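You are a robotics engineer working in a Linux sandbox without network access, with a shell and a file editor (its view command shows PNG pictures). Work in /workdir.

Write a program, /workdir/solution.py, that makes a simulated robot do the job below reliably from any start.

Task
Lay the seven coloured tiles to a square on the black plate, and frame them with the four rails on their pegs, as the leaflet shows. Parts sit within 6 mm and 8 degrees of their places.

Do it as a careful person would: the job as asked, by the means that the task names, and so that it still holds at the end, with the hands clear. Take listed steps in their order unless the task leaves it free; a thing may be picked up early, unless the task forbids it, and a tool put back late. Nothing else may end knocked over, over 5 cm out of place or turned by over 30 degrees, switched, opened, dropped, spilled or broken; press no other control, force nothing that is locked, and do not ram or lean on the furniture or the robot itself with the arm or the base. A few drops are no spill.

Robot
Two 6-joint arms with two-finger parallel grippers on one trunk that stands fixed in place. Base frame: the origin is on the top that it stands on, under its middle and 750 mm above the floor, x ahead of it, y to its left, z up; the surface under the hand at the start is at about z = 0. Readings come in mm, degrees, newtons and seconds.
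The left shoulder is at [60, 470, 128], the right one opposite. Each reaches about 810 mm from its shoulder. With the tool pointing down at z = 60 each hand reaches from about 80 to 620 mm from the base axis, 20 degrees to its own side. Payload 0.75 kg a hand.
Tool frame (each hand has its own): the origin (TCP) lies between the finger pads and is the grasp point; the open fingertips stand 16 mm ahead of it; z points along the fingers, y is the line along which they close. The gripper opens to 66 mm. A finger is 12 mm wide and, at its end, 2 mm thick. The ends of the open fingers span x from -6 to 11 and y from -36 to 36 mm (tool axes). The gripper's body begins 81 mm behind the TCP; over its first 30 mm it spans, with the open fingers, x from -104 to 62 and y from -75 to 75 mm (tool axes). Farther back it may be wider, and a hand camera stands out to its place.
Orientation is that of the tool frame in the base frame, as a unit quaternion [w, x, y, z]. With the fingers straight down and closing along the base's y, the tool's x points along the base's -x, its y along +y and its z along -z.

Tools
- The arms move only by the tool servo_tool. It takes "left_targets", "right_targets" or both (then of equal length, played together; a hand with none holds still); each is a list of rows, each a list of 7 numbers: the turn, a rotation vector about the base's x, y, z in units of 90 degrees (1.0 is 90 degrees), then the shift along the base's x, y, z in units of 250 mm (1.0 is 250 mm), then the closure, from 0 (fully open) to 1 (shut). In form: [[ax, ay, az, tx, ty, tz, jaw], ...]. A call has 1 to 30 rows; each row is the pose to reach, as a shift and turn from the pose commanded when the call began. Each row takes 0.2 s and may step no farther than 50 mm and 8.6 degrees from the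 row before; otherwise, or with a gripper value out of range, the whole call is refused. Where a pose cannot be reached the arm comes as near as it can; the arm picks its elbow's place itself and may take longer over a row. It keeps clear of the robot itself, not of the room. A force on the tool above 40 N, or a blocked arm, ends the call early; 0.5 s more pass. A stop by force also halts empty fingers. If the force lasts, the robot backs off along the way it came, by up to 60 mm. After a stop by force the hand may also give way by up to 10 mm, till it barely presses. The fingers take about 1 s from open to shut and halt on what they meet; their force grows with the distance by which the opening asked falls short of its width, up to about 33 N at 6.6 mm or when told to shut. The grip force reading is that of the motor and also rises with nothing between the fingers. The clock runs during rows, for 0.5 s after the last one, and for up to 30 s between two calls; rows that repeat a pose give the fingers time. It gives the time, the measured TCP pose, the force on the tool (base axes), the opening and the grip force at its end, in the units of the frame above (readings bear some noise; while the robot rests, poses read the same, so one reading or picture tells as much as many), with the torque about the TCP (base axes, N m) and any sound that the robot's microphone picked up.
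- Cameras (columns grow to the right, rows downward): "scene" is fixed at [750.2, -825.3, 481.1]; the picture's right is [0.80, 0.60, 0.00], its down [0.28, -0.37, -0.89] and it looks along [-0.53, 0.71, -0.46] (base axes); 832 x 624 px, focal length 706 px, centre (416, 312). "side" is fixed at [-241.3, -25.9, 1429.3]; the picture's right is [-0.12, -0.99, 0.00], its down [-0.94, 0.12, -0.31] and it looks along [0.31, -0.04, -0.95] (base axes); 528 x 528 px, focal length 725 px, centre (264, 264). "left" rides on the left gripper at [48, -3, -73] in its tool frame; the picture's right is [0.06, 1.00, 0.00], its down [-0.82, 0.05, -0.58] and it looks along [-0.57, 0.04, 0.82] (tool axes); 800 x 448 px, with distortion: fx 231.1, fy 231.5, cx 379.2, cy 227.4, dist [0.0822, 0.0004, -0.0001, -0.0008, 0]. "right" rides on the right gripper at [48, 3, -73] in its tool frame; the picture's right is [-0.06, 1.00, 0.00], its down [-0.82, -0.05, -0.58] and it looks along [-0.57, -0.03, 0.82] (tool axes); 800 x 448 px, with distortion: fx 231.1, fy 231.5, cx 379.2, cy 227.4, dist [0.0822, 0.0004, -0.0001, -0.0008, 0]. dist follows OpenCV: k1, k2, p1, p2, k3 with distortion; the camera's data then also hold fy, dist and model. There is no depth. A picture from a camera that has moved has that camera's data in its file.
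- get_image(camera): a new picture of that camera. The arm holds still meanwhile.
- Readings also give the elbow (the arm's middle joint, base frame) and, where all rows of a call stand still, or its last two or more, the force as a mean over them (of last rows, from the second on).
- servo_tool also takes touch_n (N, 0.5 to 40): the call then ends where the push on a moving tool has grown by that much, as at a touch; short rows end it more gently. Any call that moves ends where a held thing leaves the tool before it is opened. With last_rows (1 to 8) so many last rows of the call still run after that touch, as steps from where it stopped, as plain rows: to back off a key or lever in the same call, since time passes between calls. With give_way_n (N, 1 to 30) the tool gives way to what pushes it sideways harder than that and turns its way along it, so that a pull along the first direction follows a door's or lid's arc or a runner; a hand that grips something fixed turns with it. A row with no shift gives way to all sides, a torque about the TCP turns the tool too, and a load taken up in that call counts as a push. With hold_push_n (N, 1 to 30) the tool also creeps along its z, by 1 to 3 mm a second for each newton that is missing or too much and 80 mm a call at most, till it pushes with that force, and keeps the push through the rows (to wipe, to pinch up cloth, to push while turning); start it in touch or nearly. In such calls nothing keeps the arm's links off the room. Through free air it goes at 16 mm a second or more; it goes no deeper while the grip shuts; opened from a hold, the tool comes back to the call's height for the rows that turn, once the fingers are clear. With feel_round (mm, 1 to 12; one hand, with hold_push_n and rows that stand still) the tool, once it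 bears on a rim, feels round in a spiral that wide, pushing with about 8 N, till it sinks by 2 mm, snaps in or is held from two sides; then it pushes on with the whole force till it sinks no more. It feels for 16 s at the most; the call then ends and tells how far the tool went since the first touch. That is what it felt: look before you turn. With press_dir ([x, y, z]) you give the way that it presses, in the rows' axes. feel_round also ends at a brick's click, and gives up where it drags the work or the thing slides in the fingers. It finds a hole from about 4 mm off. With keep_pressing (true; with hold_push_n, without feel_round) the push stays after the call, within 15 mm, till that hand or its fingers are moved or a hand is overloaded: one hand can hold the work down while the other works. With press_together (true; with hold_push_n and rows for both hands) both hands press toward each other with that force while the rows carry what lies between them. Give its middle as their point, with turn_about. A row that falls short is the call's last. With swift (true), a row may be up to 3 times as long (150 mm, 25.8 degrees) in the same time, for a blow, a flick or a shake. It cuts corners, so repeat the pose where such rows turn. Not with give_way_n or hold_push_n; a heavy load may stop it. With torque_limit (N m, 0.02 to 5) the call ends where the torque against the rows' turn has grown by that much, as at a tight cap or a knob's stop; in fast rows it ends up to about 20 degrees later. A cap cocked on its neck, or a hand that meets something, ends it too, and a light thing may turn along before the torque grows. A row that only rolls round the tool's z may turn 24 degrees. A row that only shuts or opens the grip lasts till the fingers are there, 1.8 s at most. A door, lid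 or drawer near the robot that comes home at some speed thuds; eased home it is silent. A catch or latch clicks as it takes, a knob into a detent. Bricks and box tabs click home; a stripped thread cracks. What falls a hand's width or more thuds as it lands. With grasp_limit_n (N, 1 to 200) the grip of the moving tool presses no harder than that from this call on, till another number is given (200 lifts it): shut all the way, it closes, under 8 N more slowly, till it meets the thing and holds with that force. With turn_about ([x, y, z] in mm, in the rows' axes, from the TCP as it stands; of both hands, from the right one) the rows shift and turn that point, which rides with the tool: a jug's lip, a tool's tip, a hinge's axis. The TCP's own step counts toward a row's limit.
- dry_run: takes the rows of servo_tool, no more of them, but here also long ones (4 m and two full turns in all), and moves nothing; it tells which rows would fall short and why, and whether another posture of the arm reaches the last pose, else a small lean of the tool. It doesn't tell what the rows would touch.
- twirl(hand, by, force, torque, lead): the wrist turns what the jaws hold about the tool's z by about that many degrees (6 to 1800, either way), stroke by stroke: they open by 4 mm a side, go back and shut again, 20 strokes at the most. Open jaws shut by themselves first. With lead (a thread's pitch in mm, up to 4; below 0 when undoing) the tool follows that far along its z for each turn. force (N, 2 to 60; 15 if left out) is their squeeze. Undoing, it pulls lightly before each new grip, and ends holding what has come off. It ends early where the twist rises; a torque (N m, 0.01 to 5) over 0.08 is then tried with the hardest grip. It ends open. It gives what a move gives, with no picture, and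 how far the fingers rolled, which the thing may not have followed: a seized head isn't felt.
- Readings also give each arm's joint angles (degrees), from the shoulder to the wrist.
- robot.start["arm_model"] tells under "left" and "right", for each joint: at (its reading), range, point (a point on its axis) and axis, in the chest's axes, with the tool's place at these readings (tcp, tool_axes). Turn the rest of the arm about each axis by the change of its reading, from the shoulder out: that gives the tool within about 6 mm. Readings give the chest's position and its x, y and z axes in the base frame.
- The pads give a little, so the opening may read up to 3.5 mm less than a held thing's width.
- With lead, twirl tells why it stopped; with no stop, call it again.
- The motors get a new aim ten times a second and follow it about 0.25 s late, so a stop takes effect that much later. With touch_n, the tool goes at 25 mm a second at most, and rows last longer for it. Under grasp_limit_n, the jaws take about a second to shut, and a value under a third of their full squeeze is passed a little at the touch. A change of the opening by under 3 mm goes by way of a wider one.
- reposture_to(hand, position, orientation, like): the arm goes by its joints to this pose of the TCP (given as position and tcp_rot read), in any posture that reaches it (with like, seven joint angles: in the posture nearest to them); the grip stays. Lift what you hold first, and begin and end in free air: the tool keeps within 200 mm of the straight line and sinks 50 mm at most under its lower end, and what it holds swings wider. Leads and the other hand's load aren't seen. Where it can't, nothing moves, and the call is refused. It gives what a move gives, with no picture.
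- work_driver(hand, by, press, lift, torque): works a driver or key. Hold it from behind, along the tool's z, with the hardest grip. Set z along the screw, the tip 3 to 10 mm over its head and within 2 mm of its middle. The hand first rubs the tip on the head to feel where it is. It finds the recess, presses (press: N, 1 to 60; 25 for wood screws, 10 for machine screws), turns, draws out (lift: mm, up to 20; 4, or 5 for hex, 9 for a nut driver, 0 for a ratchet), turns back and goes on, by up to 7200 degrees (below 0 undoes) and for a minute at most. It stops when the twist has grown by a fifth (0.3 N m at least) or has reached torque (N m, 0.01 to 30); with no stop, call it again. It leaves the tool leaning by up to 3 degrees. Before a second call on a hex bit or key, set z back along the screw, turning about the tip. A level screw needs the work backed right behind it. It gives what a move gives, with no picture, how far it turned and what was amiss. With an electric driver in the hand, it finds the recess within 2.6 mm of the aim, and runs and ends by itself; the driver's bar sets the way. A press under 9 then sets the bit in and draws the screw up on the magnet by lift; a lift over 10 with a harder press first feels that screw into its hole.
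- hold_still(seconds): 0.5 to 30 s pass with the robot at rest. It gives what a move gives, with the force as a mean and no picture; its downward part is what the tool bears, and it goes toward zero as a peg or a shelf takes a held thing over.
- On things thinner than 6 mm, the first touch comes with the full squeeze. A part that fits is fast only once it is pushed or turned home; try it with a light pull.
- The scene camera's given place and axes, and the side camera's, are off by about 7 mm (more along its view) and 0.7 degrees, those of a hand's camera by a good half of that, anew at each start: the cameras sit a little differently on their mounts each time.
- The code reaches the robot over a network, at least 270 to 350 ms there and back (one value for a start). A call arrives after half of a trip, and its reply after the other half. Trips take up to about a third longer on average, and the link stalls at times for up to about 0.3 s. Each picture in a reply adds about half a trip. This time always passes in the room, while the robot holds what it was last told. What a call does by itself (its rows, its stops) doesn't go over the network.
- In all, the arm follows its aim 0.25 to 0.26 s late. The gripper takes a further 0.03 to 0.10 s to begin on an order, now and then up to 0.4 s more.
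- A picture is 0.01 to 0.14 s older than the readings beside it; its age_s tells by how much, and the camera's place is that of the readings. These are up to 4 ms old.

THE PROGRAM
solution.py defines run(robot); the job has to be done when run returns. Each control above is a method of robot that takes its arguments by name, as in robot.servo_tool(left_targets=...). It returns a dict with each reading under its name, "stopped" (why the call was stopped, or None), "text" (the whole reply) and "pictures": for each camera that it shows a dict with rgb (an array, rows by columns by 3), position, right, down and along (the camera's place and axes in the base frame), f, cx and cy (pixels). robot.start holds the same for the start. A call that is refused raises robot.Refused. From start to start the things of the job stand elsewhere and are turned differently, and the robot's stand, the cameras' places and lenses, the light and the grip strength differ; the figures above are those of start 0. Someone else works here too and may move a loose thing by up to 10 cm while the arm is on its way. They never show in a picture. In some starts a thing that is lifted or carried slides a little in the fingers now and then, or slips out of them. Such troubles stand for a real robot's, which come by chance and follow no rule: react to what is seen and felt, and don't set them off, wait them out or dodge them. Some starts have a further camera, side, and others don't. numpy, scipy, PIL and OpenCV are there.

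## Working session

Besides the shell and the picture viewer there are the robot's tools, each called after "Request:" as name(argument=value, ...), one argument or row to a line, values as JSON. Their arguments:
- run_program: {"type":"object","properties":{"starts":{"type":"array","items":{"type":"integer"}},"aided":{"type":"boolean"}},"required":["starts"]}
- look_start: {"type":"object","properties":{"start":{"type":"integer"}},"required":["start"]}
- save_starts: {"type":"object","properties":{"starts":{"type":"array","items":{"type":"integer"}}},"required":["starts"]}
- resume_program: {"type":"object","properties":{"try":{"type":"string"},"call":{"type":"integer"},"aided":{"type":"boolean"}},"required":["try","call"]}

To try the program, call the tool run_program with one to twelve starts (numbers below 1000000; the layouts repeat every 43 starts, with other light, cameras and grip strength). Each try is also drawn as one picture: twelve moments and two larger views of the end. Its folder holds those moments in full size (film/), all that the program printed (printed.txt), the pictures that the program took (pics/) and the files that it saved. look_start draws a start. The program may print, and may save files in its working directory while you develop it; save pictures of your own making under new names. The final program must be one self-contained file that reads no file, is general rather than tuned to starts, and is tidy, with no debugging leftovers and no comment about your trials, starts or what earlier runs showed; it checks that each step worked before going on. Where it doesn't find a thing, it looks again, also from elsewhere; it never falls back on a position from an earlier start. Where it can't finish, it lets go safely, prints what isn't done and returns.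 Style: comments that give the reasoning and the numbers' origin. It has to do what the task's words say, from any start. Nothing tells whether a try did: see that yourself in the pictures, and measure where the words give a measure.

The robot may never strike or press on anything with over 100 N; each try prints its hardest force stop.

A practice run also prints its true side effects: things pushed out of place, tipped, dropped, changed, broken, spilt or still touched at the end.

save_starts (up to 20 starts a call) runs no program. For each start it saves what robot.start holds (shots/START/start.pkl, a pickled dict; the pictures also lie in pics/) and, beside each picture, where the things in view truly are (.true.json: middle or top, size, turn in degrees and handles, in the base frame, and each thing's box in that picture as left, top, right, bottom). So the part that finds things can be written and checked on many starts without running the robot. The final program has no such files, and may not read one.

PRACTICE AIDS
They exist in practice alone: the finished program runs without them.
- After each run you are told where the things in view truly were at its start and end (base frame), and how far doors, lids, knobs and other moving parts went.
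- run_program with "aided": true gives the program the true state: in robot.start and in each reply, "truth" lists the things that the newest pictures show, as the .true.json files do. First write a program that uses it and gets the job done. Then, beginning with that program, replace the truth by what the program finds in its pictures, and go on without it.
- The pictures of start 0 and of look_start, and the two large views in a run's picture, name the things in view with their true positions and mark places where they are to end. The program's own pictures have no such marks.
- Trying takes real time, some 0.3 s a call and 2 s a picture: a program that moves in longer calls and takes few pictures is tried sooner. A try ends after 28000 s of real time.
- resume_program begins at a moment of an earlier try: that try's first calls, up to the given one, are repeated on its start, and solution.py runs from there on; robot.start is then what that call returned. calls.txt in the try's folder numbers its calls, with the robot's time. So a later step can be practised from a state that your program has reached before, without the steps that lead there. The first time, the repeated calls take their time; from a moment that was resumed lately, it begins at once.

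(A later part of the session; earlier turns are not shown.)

```bash
cd /workdir; cat > tab.py <<'E'
import json,pickle,os,sys
for s in sorted(map(int,os.listdir('shots'))):
    t=json.load(open(f'shots/{s}/pics/000_scene.true.json'))['things']
    d=pickle.load(open(f'shots/{s}/start.pkl','rb'))
    o=[]
    for x in t:
        if 'size' in x and 'reader' not in x['name']:
            n=x['name'].replace('frame ','').replace(' tile','').replace(' triangle','')[:3]
            o.append(f"{n}({x['centre'][0]:.0f},{x['centre'][1]:.0f},{x['centre'][2]:.0f}|{x['yaw']:.0f}{'T' if x['tilt'] else ''})")
    print(s,' '.join(o),list(d['pictures']),d['pictures']['scene']['position'])
E
python3 tab.py
```

```text
0 rai(71,-167,6|96) rai(337,-215,16|-147) rai(443,-306,16|94) rai(551,-330,6|132) lar(153,252,3|89) lar(432,269,3|-72) sma(215,-282,3|-86) sma(256,225,3|123) par(238,-359,3|-87) med(383,126,3|-90) squ(156,-51,3|166) pla(330,-25,11|-90) ['scene', 'right', 'left', 'side'] [ 750.2 -825.3  481.1]
1 rai(304,-274,16|-96) rai(355,-305,16|-87) rai(403,-285,16|-96) rai(453,-290,16|-96) lar(118,268,3|31) lar(444,279,3|-102) sma(179,-371,3|-9) sma(320,206,3|136) par(214,-201,3|6) med(360,124,3|-89) squ(107,-12,3|-28) pla(330,-25,11|-90) ['scene', 'right', 'left', 'side'] [  13.9 -827.8  526.1]
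2 rai(338,-318,6|1) rai(365,-206,16|-90) rai(422,-215,16|-84) rai(504,-291,10|69T) lar(219,315,3|-96) lar(384,303,3|-87) sma(146,-19,3|-132) sma(256,217,8|71) par(187,-149,3|169) med(153,100,3|42) squ(253,218,3|-29) pla(330,25,11|-90) tan(595,10,133|-90) rai(390,-206,5|-90) woo(415,425,15|-78) ['scene', 'right', 'left', 'side'] [ 537.8 -883.1  340.1]
3 rai(278,-239,16|-100) rai(137,-206,6|-176) rai(365,-210,16|-90) rai(415,-210,16|-90) lar(133,272,3|-59) lar(283,300,3|-25) sma(121,0,6|127T) sma(170,257,8|31) par(155,-260,3|-98) med(308,177,3|-94) squ(89,22,3|-66) pla(280,25,11|-90) tan(545,10,133|-90) rai(340,-210,5|-90) ['scene', 'right', 'left', 'side'] [-333.2 -667.2  430.4]
4 rai(256,-140,6|-88) rai(91,45,6|92) rai(347,-176,16|-35) rai(465,-160,16|-90) lar(109,253,3|-34) lar(366,363,3|-103) sma(191,-93,3|-102) sma(244,360,3|134) par(73,-161,3|23) med(362,248,3|-75) squ(227,220,3|169) pla(330,75,11|-90) rai(390,-160,5|-90) tan(606,62,133|-89) ['scene', 'right', 'left', 'side'] [-330.1 -646.8  403.8]
5 rai(89,-243,6|-71) rai(300,-289,16|116) rai(415,-310,16|-90) rai(520,-343,13|-13T) lar(292,169,3|143) lar(427,208,3|-93) sma(94,-42,3|-35) sma(167,60,3|100) par(185,-298,3|-13) med(422,89,3|95) squ(258,97,3|-27) woo(395,465,15|-55) woo(470,485,15|-102) woo(425,395,15|-110) pos(430,605,40|-90) ['scene', 'right', 'left', 'side'] [ 710.6 -837.7  335.4]
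6 rai(370,-132,16|88) rai(287,-270,6|171) rai(422,-240,16|-81) rai(462,-160,16|-89) lar(192,359,3|124) lar(493,360,3|-114) sma(262,226,8|111) sma(155,211,3|-16) par(177,-134,3|-162) med(430,237,3|112) squ(265,241,3|-48) pla(330,75,11|-90) rai(387,-162,5|-89) woo(415,475,15|-78) tan(601,64,133|-91) woo(490,490,15|-40) ['scene', 'right', 'left', 'side'] [538.6 874.9 360.8]
7 rai(315,-160,16|-90) rai(365,-160,16|-90) rai(535,-242,6|78) rai(454,-196,16|-107) lar(141,334,3|59) lar(378,362,3|-120) sma(136,86,3|-23) sma(603,335,3|-15) par(181,-198,3|17) med(322,238,3|-82) squ(222,222,3|-3) pla(330,75,11|-90) rai(390,-160,5|-90) tan(595,60,133|-90) woo(415,475,15|-78) ['scene', 'right', 'left', 'side'] [-598.  -759.   704.2]
8 rai(265,-226,16|-75) rai(315,-260,16|-90) rai(365,-260,16|-90) rai(415,-260,16|-90) lar(70,241,3|-112) lar(330,246,3|-74) sma(123,-212,3|66) sma(372,125,3|-21) par(134,-326,3|-133) med(332,149,3|-89) squ(110,136,3|-74) pla(280,-25,11|-90) tan(555,-39,133|-90) ['scene', 'right', 'left', 'side'] [ 605.  -789.5  475.3]
9 rai(84,-89,6|-103) rai(227,-129,14|0T) rai(345,-221,16|75) rai(397,-163,16|89) lar(129,307,3|1) lar(443,297,3|-75) sma(166,-197,3|-50) sma(259,279,3|94) par(154,-263,3|-89) med(302,198,3|-77) squ(112,29,3|-172) pla(280,25,11|-90) tan(545,10,133|-90) rai(340,-210,5|-90) ['scene', 'right', 'left', 'side'] [ 458.7 -775.6  344.9]
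10 rai(151,-143,6|78) rai(352,-246,16|-88) rai(402,-244,16|-88) rai(452,-242,16|-88) lar(138,219,3|84) lar(432,248,3|-96) sma(169,-18,3|45) sma(299,280,3|96) par(197,-279,3|90) med(352,145,3|-111) squ(188,115,3|-9) pla(330,-25,11|-90) rai(377,-245,5|-88) tan(602,-39,133|-92) woo(415,375,15|-78) ['scene', 'right', 'left', 'side'] [637.9 740.3 316.1]
11 rai(315,-160,16|-90) rai(352,-180,16|92) rai(415,-160,16|-90) rai(506,-212,14|-151T) lar(114,155,3|-63) lar(298,349,3|5) sma(200,-94,3|-46) sma(407,340,3|4) par(78,-162,3|68) med(365,232,3|-97) squ(266,238,3|-71) pla(330,75,11|-90) rai(390,-160,5|-90) tan(606,61,133|-90) ['scene', 'right', 'left', 'side'] [-421.3 -605.7  457.4]
12 rai(2,-267,6|58) rai(315,-310,16|-90) rai(365,-310,16|-90) rai(242,-281,16|-56) lar(135,187,3|80) lar(415,226,3|-115) sma(199,91,3|76) sma(294,156,3|77) par(108,-289,3|177) med(304,79,3|-104) squ(87,-50,3|68) pla(280,-75,11|-90) tan(545,-90,133|-90) ['scene', 'right', 'left', 'side'] [  704.4 -1149.8   407.4]
13 rai(124,-225,6|-104) rai(315,-310,16|-90) rai(366,-420,10|-176T) rai(415,-310,16|-90) lar(153,200,3|39) lar(418,217,3|152) sma(100,32,3|-66) sma(186,114,3|-26) par(141,-355,3|-65) med(299,94,3|-91) squ(276,171,3|-42) pla(280,-75,11|-90) rai(340,-310,5|-90) tan(556,-84,133|-90) ['scene', 'right', 'left', 'side'] [ 604.2 -870.9  340.4]
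14 rai(315,-210,16|-90) rai(365,-210,16|-90) rai(124,-28,6|137) rai(547,-236,12|10T) lar(230,255,3|-161) lar(472,318,3|163) sma(174,-141,3|112) sma(339,246,3|-64) par(152,-323,3|159) med(389,203,3|104) squ(128,173,3|89) pla(330,25,11|-90) rai(390,-210,5|-90) tan(595,10,133|-90) ['scene', 'right', 'left', 'side'] [441.1 869.1 428.9]
15 rai(93,-36,6|77) rai(362,-262,16|-91) rai(412,-263,16|-91) rai(514,-314,13|-1T) lar(266,246,3|-85) lar(402,258,3|-101) sma(240,-361,3|-96) sma(301,260,3|-78) par(88,-177,3|-154) med(377,136,3|-111) squ(156,144,3|78) pla(330,-25,11|-90) tan(595,-40,133|-90) rai(387,-262,5|-91) ['scene', 'right', 'left', 'side'] [270.9 881.7 351. ]
16 rai(262,-113,13|42T) rai(365,-160,16|-90) rai(461,-249,16|50) rai(163,-46,6|-91) lar(123,268,3|-65) lar(300,357,3|-54) sma(138,-246,3|-92) sma(483,397,3|100) par(236,-214,3|-99) med(384,222,3|-87) squ(267,233,3|111) pla(330,75,11|-90) tan(599,44,133|-89) rai(390,-160,5|-90) ['scene', 'right', 'left', 'side'] [904.7 572.8 556.6]
17 rai(292,-230,16|-112) rai(79,-106,6|34) rai(386,-295,16|99) rai(465,-260,16|-90) lar(128,32,3|-153) lar(435,275,3|-105) sma(204,-251,3|133) sma(224,214,3|155) par(225,-342,3|102) med(382,148,3|-78) squ(236,123,3|-126) woo(425,445,15|-110) woo(395,515,15|-55) woo(470,535,15|-102) woo(415,375,15|-78) woo(500,465,15|-85) ['scene', 'right', 'left', 'side'] [  637.7 -1125.1   463.3]
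18 rai(383,-91,9|178T) rai(359,-203,16|-91) rai(409,-204,16|-91) rai(478,-303,16|-55T) lar(199,306,3|47) lar(524,337,3|-135) sma(123,-183,3|57) sma(207,176,3|35) par(213,-279,3|-106) med(337,187,3|-86) squ(79,137,3|56) pla(330,25,11|-90) tan(595,10,133|-90) rai(384,-204,5|-91) woo(415,425,15|-78) ['scene', 'right', 'left', 'side'] [644.2 840.8 411.3]
19 rai(334,-131,16|-119) rai(177,-114,9|-46T) rai(408,-177,16|-88) rai(458,-175,16|-88) lar(109,327,3|-80) lar(482,377,3|82) sma(158,127,3|-45) sma(258,309,3|-58) par(167,-227,3|-115) med(385,279,3|179) squ(226,-110,3|-87) pla(330,75,11|-90) rai(383,-178,5|-88) tan(595,60,133|-90) ['scene', 'right', 'left', 'side'] [ 795.7 1154.   409.4]
20 rai(109,-302,6|-58) rai(365,-210,16|-90) rai(415,-210,16|-90) rai(191,-131,6|12) lar(225,252,3|165) lar(469,301,3|-87) sma(148,-44,3|-120) sma(340,309,3|-72) par(216,-205,3|103) med(376,196,3|-73) squ(161,78,3|-32) pla(330,25,11|-90) tan(601,-10,133|-89) rai(390,-210,5|-90) ['scene', 'right', 'left', 'side'] [ 473.  -810.3  483.7]
21 rai(275,-113,14|-3T) rai(149,52,6|-99) rai(395,-98,16|-79) rai(473,-197,16|-70) lar(215,417,3|-119) lar(425,407,3|140) sma(207,-183,3|-19) sma(230,284,3|33) par(109,-145,3|32) med(343,281,3|-87) squ(166,196,3|-73) rai(390,-110,5|-90) pla(330,125,11|-90) tan(605,123,133|-90) ['scene', 'right', 'left', 'side'] [-310.8 -703.7  341.9]
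22 rai(315,-160,16|-90) rai(427,-200,16|90) rai(151,-98,6|-152) rai(465,-160,16|-90) lar(195,346,3|-19) lar(432,354,3|-96) sma(156,136,3|43) sma(336,375,3|-84) par(181,-241,3|122) med(364,227,3|-92) squ(258,238,3|-108) rai(390,-160,5|-90) pla(330,75,11|-90) tan(604,128,133|-90) ['scene', 'right', 'left', 'side'] [-347.  -598.   373.4]
23 rai(241,-322,6|-178) rai(423,-308,15|-166T) rai(492,-224,16|-2T) rai(207,-139,6|28) lar(173,255,3|-17) lar(426,319,3|-95) sma(125,-262,5|64T) sma(109,130,3|178) par(196,-261,3|-95) med(369,198,3|-112) squ(136,-38,3|-55) pla(330,25,11|-90) rai(390,-210,5|-90) tan(595,10,133|-90) ['scene', 'right', 'left', 'side'] [ 567.3 -807.2  371.6]
24 rai(177,-50,6|-95) rai(356,-147,16|-104) rai(316,-263,9|-5T) rai(416,-158,16|-95) lar(135,285,3|-51) lar(437,392,3|86) sma(159,102,3|-158) sma(429,244,3|135) par(169,-248,3|170) med(280,277,3|68) squ(278,363,3|141) rai(341,-151,5|-95) pla(330,75,11|-90) tan(595,56,133|-91) woo(415,475,15|-78) ['scene', 'right', 'left', 'side'] [-289.5 -639.4  399. ]
25 rai(494,-286,6|37) rai(49,-220,6|-106) rai(365,-210,16|-90) rai(417,-139,16|-95) lar(115,280,3|106) lar(318,318,3|-80) sma(130,-130,3|-180) sma(198,170,3|6) par(185,-271,3|-83) med(82,131,3|149) squ(108,-2,3|-16) pla(280,25,11|-90) tan(553,40,133|-90) rai(340,-210,5|-90) ['scene', 'right', 'left', 'side'] [-595.3 -885.5  664.8]
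26 rai(315,-160,16|-90) rai(115,-251,6|-104) rai(475,192,6|91) rai(527,-253,6|-139) lar(201,325,3|-173) lar(336,368,3|-91) sma(209,-86,3|75) sma(595,332,3|77) par(236,-218,3|-82) med(281,225,3|-82) squ(172,98,3|1) rai(390,-160,5|-90) pla(330,75,11|-90) tan(603,44,133|-88) ['scene', 'right', 'left', 'side'] [-314.2 -621.1  430.7]
27 rai(312,-232,16|-89) rai(362,-231,16|-89) rai(412,-230,16|-89) rai(552,-257,11|-179T) lar(165,278,3|25) lar(480,285,3|-92) sma(220,-203,3|-71) sma(295,311,3|-51) par(192,-288,3|-110) med(360,187,3|-66) squ(149,108,3|43) pla(330,25,11|-90) rai(387,-231,5|-89) ['scene', 'right', 'left', 'side'] [ 537.  -807.7  486. ]
28 rai(258,-212,16|-95) rai(307,-216,16|-95) rai(357,-220,16|-95) rai(407,-224,16|-95) lar(187,325,3|-89) lar(397,323,3|14) sma(151,-208,3|-119) sma(124,155,3|6) par(41,-304,3|-123) med(276,213,3|-89) squ(284,324,3|71) rai(332,-218,5|-95) pla(280,25,11|-90) tan(545,10,133|-90) ['scene', 'right', 'left', 'side'] [472.3 833.1 368.5]
29 rai(146,84,6|-84) rai(322,-245,16|18) rai(415,-160,16|-90) rai(465,-160,16|-90) lar(262,382,3|-85) lar(456,366,3|132) sma(202,-254,3|132) sma(236,284,5|94T) par(181,-110,3|-50) med(356,231,3|-98) squ(232,245,3|-13) rai(390,-160,5|-90) pla(330,75,11|-90) woo(415,475,15|-78) tan(603,62,133|-90) woo(490,490,15|-40) ['scene', 'right', 'left', 'side'] [-372.5 -502.2  506.4]
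30 rai(312,-160,16|-77) rai(363,-107,16|-90) rai(411,-192,16|-92) rai(463,-107,16|-90) lar(160,355,3|-87) lar(424,418,3|-92) sma(158,9,3|-7) sma(276,414,3|-107) par(103,-143,3|105) med(334,307,3|-81) squ(116,210,3|74) rai(388,-107,5|-90) pla(330,125,11|-90) tan(602,190,133|-89) ['scene', 'right', 'left', 'side'] [  -59.1 -1058.8   609.7]
31 rai(381,-194,16|-91) rai(319,-190,16|100) rai(544,-256,6|180) rai(114,14,6|105) lar(134,162,3|104) lar(425,364,3|-110) sma(220,-211,3|-3) sma(297,227,3|-149) par(77,-149,3|-23) med(387,244,3|-88) squ(209,-74,3|-13) pla(330,75,11|-90) rai(375,-152,5|-93) tan(600,75,133|-88) ['scene', 'right', 'left', 'side'] [ 830.9 -661.9  440.2]
32 rai(312,-241,16|87) rai(365,-260,16|-90) rai(415,-260,16|-90) rai(502,-343,12|-83T) lar(145,263,3|-150) lar(441,285,3|-91) sma(137,122,3|-153) sma(320,290,3|-102) par(205,-303,3|-58) med(327,120,3|-85) squ(148,28,3|5) pla(330,-25,11|-90) rai(390,-260,5|-90) tan(604,-31,133|-91) ['scene', 'right', 'left', 'side'] [ -145.9 -1227.6   608.6]
33 rai(250,-96,12|178T) rai(365,-160,16|-90) rai(415,-160,16|-90) rai(465,-160,16|-90) lar(234,355,3|144) lar(513,376,3|-19) sma(165,-279,3|-3) sma(121,211,3|163) par(238,-194,3|-85) med(385,280,3|-86) squ(138,127,3|121) rai(390,-160,5|-90) pla(330,75,11|-90) ['scene', 'right', 'left', 'side'] [-376.8 -549.7  451.5]
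34 rai(405,-220,16|-91) rai(78,-188,6|-73) rai(360,-303,16|-79) rai(588,-319,6|-47) lar(218,243,3|156) lar(381,181,3|59) sma(174,-327,3|-178) sma(207,169,3|-144) par(221,-256,3|-87) med(551,245,3|68) squ(122,103,3|126) woo(425,445,15|-110) woo(395,515,15|-55) woo(415,375,15|-78) ['scene', 'right', 'left', 'side'] [ 401.1 -966.   321.7]
35 rai(203,-315,6|0) rai(373,-193,16|96) rai(415,-210,16|-90) rai(508,-252,14|-159T) lar(238,322,3|89) lar(449,313,3|-98) sma(74,-159,3|34) sma(396,192,3|-172) par(209,-211,3|-169) med(353,188,3|-93) squ(165,28,3|-46) pla(330,25,11|-90) tan(595,10,133|-90) rai(390,-210,5|-90) ['scene', 'right', 'left', 'side'] [-433.  -583.5  549.7]
36 rai(266,-207,14|13T) rai(361,-125,16|89) rai(415,-160,16|-90) rai(465,-160,16|-90) lar(118,287,3|32) lar(447,363,3|-65) sma(173,-157,3|155) sma(236,274,3|-6) par(199,-88,3|-95) med(379,229,3|-99) squ(126,125,3|-174) pla(330,75,11|-90) rai(390,-160,5|-90) ['scene', 'right', 'left', 'side'] [-372.3 -515.3  460. ]
37 rai(298,-247,16|-87) rai(84,-330,6|152) rai(398,-243,16|-87) rai(453,-285,16|-88) lar(237,235,3|-176) lar(434,262,3|-79) sma(166,-62,3|58) sma(452,309,3|140) par(224,-213,3|14) med(322,140,3|-91) squ(102,79,3|154) pla(330,-25,11|-90) rai(373,-244,5|-87) ['scene', 'right', 'left', 'side'] [-288.7  651.8  527.4]
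38 rai(245,-153,12|-173T) rai(365,-160,16|-90) rai(415,-160,16|-90) rai(465,-160,16|-90) lar(206,331,3|31) lar(392,375,3|-81) sma(227,-83,3|118) sma(408,278,3|77) par(189,-249,3|90) med(174,99,3|-168) squ(282,254,3|-33) rai(390,-160,5|-90) pla(330,75,11|-90) ['scene', 'right', 'left', 'side'] [-272.1 -618.1  389.1]
39 rai(25,-113,6|151) rai(273,-210,16|41) rai(361,-245,16|-90) rai(435,-297,16|-125) lar(89,293,3|-18) lar(320,321,3|-169) sma(165,-190,3|-102) sma(534,282,3|33) par(49,-288,3|-22) med(324,196,3|-105) squ(171,185,3|-166) pla(280,25,11|-90) tan(545,10,133|-90) rai(340,-210,5|-90) ['scene', 'right', 'left', 'side'] [-427.6  690.   472.3]
40 rai(315,-210,16|-90) rai(365,-210,16|-90) rai(404,-276,16|86) rai(484,-306,16|123T) lar(94,196,3|171) lar(459,314,3|-33) sma(215,-153,3|-80) sma(306,212,3|-141) par(32,-166,3|80) med(369,189,3|-108) squ(152,100,3|-9) pla(330,25,11|-90) rai(390,-210,5|-90) tan(596,11,133|-90) ['scene', 'right', 'left', 'side'] [-457.5 -691.1  534.8]
41 rai(400,-219,16|93) rai(362,-245,16|-89) rai(598,-346,6|-40) rai(462,-244,16|-89) lar(117,258,3|117) lar(459,259,3|-107) sma(218,-257,3|162) sma(288,256,3|-53) par(149,-270,3|-6) med(361,136,3|-88) squ(131,7,3|104) pla(330,-25,11|-90) tan(595,-40,133|-90) rai(387,-245,5|-89) ['scene', 'right', 'left', 'side'] [-419.4 -695.3  435.7]
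42 rai(108,93,6|-139) rai(408,-230,16|106) rai(465,5,11|99T) rai(465,-160,16|-90) lar(289,355,3|-79) lar(538,377,3|105) sma(168,-75,3|166) sma(87,222,3|-83) par(232,-233,3|-90) med(377,244,3|-91) squ(269,256,3|-33) pla(330,75,11|-90) rai(390,-160,5|-90) tan(595,60,133|-90) woo(415,475,15|-78) woo(490,490,15|-40) ['scene', 'right', 'left', 'side'] [-387.7 -611.9  316.3]
43 rai(71,-167,6|96) rai(337,-215,16|-147) rai(443,-306,16|95) rai(551,-329,6|132) lar(152,252,3|89) lar(432,269,3|-72) sma(215,-282,3|-86) sma(256,225,3|123) par(238,-359,3|-87) med(383,126,3|-90) squ(156,-51,3|166) woo(425,445,15|-110) woo(395,515,15|-55) ['scene', 'right', 'left', 'side'] [ 307.9 -986.9  405.4]
44 rai(304,-274,16|-96) rai(355,-305,16|-87) rai(403,-285,16|-96) rai(453,-290,16|-96) lar(118,267,3|31) lar(444,279,3|-102) sma(179,-371,3|-9) sma(320,206,3|136) par(214,-201,3|6) med(360,124,3|-90) squ(107,-12,3|-28) woo(425,445,15|-110) woo(395,515,15|-55) woo(415,375,15|-78) woo(470,535,15|-102) ['scene', 'right', 'left', 'side'] [-603.4  888.2  694.9]
45 rai(338,-318,6|1) rai(365,-206,16|-90) rai(422,-215,16|-84) rai(504,-291,10|69T) lar(219,315,3|-96) lar(384,303,3|-87) sma(146,-19,3|-132) sma(256,217,8|71) par(187,-149,3|169) med(153,100,3|42) squ(253,218,3|-29) rai(390,-206,5|-90) pla(330,25,11|-90) tan(595,10,133|-90) ['scene', 'right', 'left', 'side'] [ 77.2 918.1 397.7]
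86 rai(71,-167,6|96) rai(337,-215,16|-147) rai(443,-306,16|94) rai(551,-330,6|132) lar(153,252,3|89) lar(432,269,3|-72) sma(215,-282,3|-86) sma(256,225,3|123) par(238,-359,3|-87) med(383,126,3|-90) squ(156,-51,3|166) woo(425,445,15|-110) woo(395,515,15|-55) ['scene', 'right', 'left', 'side'] [-500.9  704.   463.9]
87 rai(304,-274,16|-96) rai(355,-305,16|-87) rai(403,-285,16|-96) rai(453,-290,16|-96) lar(118,267,3|31) lar(444,279,3|-102) sma(179,-371,3|-9) sma(320,206,3|136) par(214,-201,3|6) med(360,124,3|-90) squ(107,-12,3|-28) woo(425,445,15|-110) woo(395,515,15|-55) woo(415,375,15|-78) woo(470,535,15|-102) woo(500,465,15|-85) ['scene', 'right', 'left', 'side'] [-345.   682.5  522.6]
```

```bash
cd /workdir; mkdir -p v; cat > sheet.py <<'E'
import pickle,cv2,numpy as np
def ld(s): return pickle.load(open(f'shots/{s}/start.pkl','rb'))
for k in range(0,43,6):
    ims=[]
    for s in range(k,k+6):
        if s>45: break
        im=ld(s)['pictures']['side']['rgb'][:,:,::-1].copy()
        cv2.putText(im,str(s),(5,25),0,0.8,(0,0,255),2)
        ims.append(cv2.resize(im[:420],None,fx=1.2,fy=1.2,interpolation=cv2.INTER_CUBIC))
    while len(ims)<6: ims.append(ims[0]*0)
    cv2.imwrite(f'v/side{k}.png',np.vstack([np.hstack(ims[:3]),np.hstack(ims[3:])]))
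im=ld(0)['pictures']['left']['rgb'][:,:,::-1]
cv2.imwrite('v/leaf0.png',cv2.resize(im[250:448,220:520][::-1,::-1],None,fx=4,fy=4,interpolation=cv2.INTER_CUBIC))
im=ld(0)['pictures']['side']['rgb'][:,:,::-1]
cv2.imwrite('v/leaf0s.png',cv2.resize(im[0:160,100:330],None,fx=6,fy=6,interpolation=cv2.INTER_CUBIC))
E
python3 sheet.py
```

```text
(no output)
```

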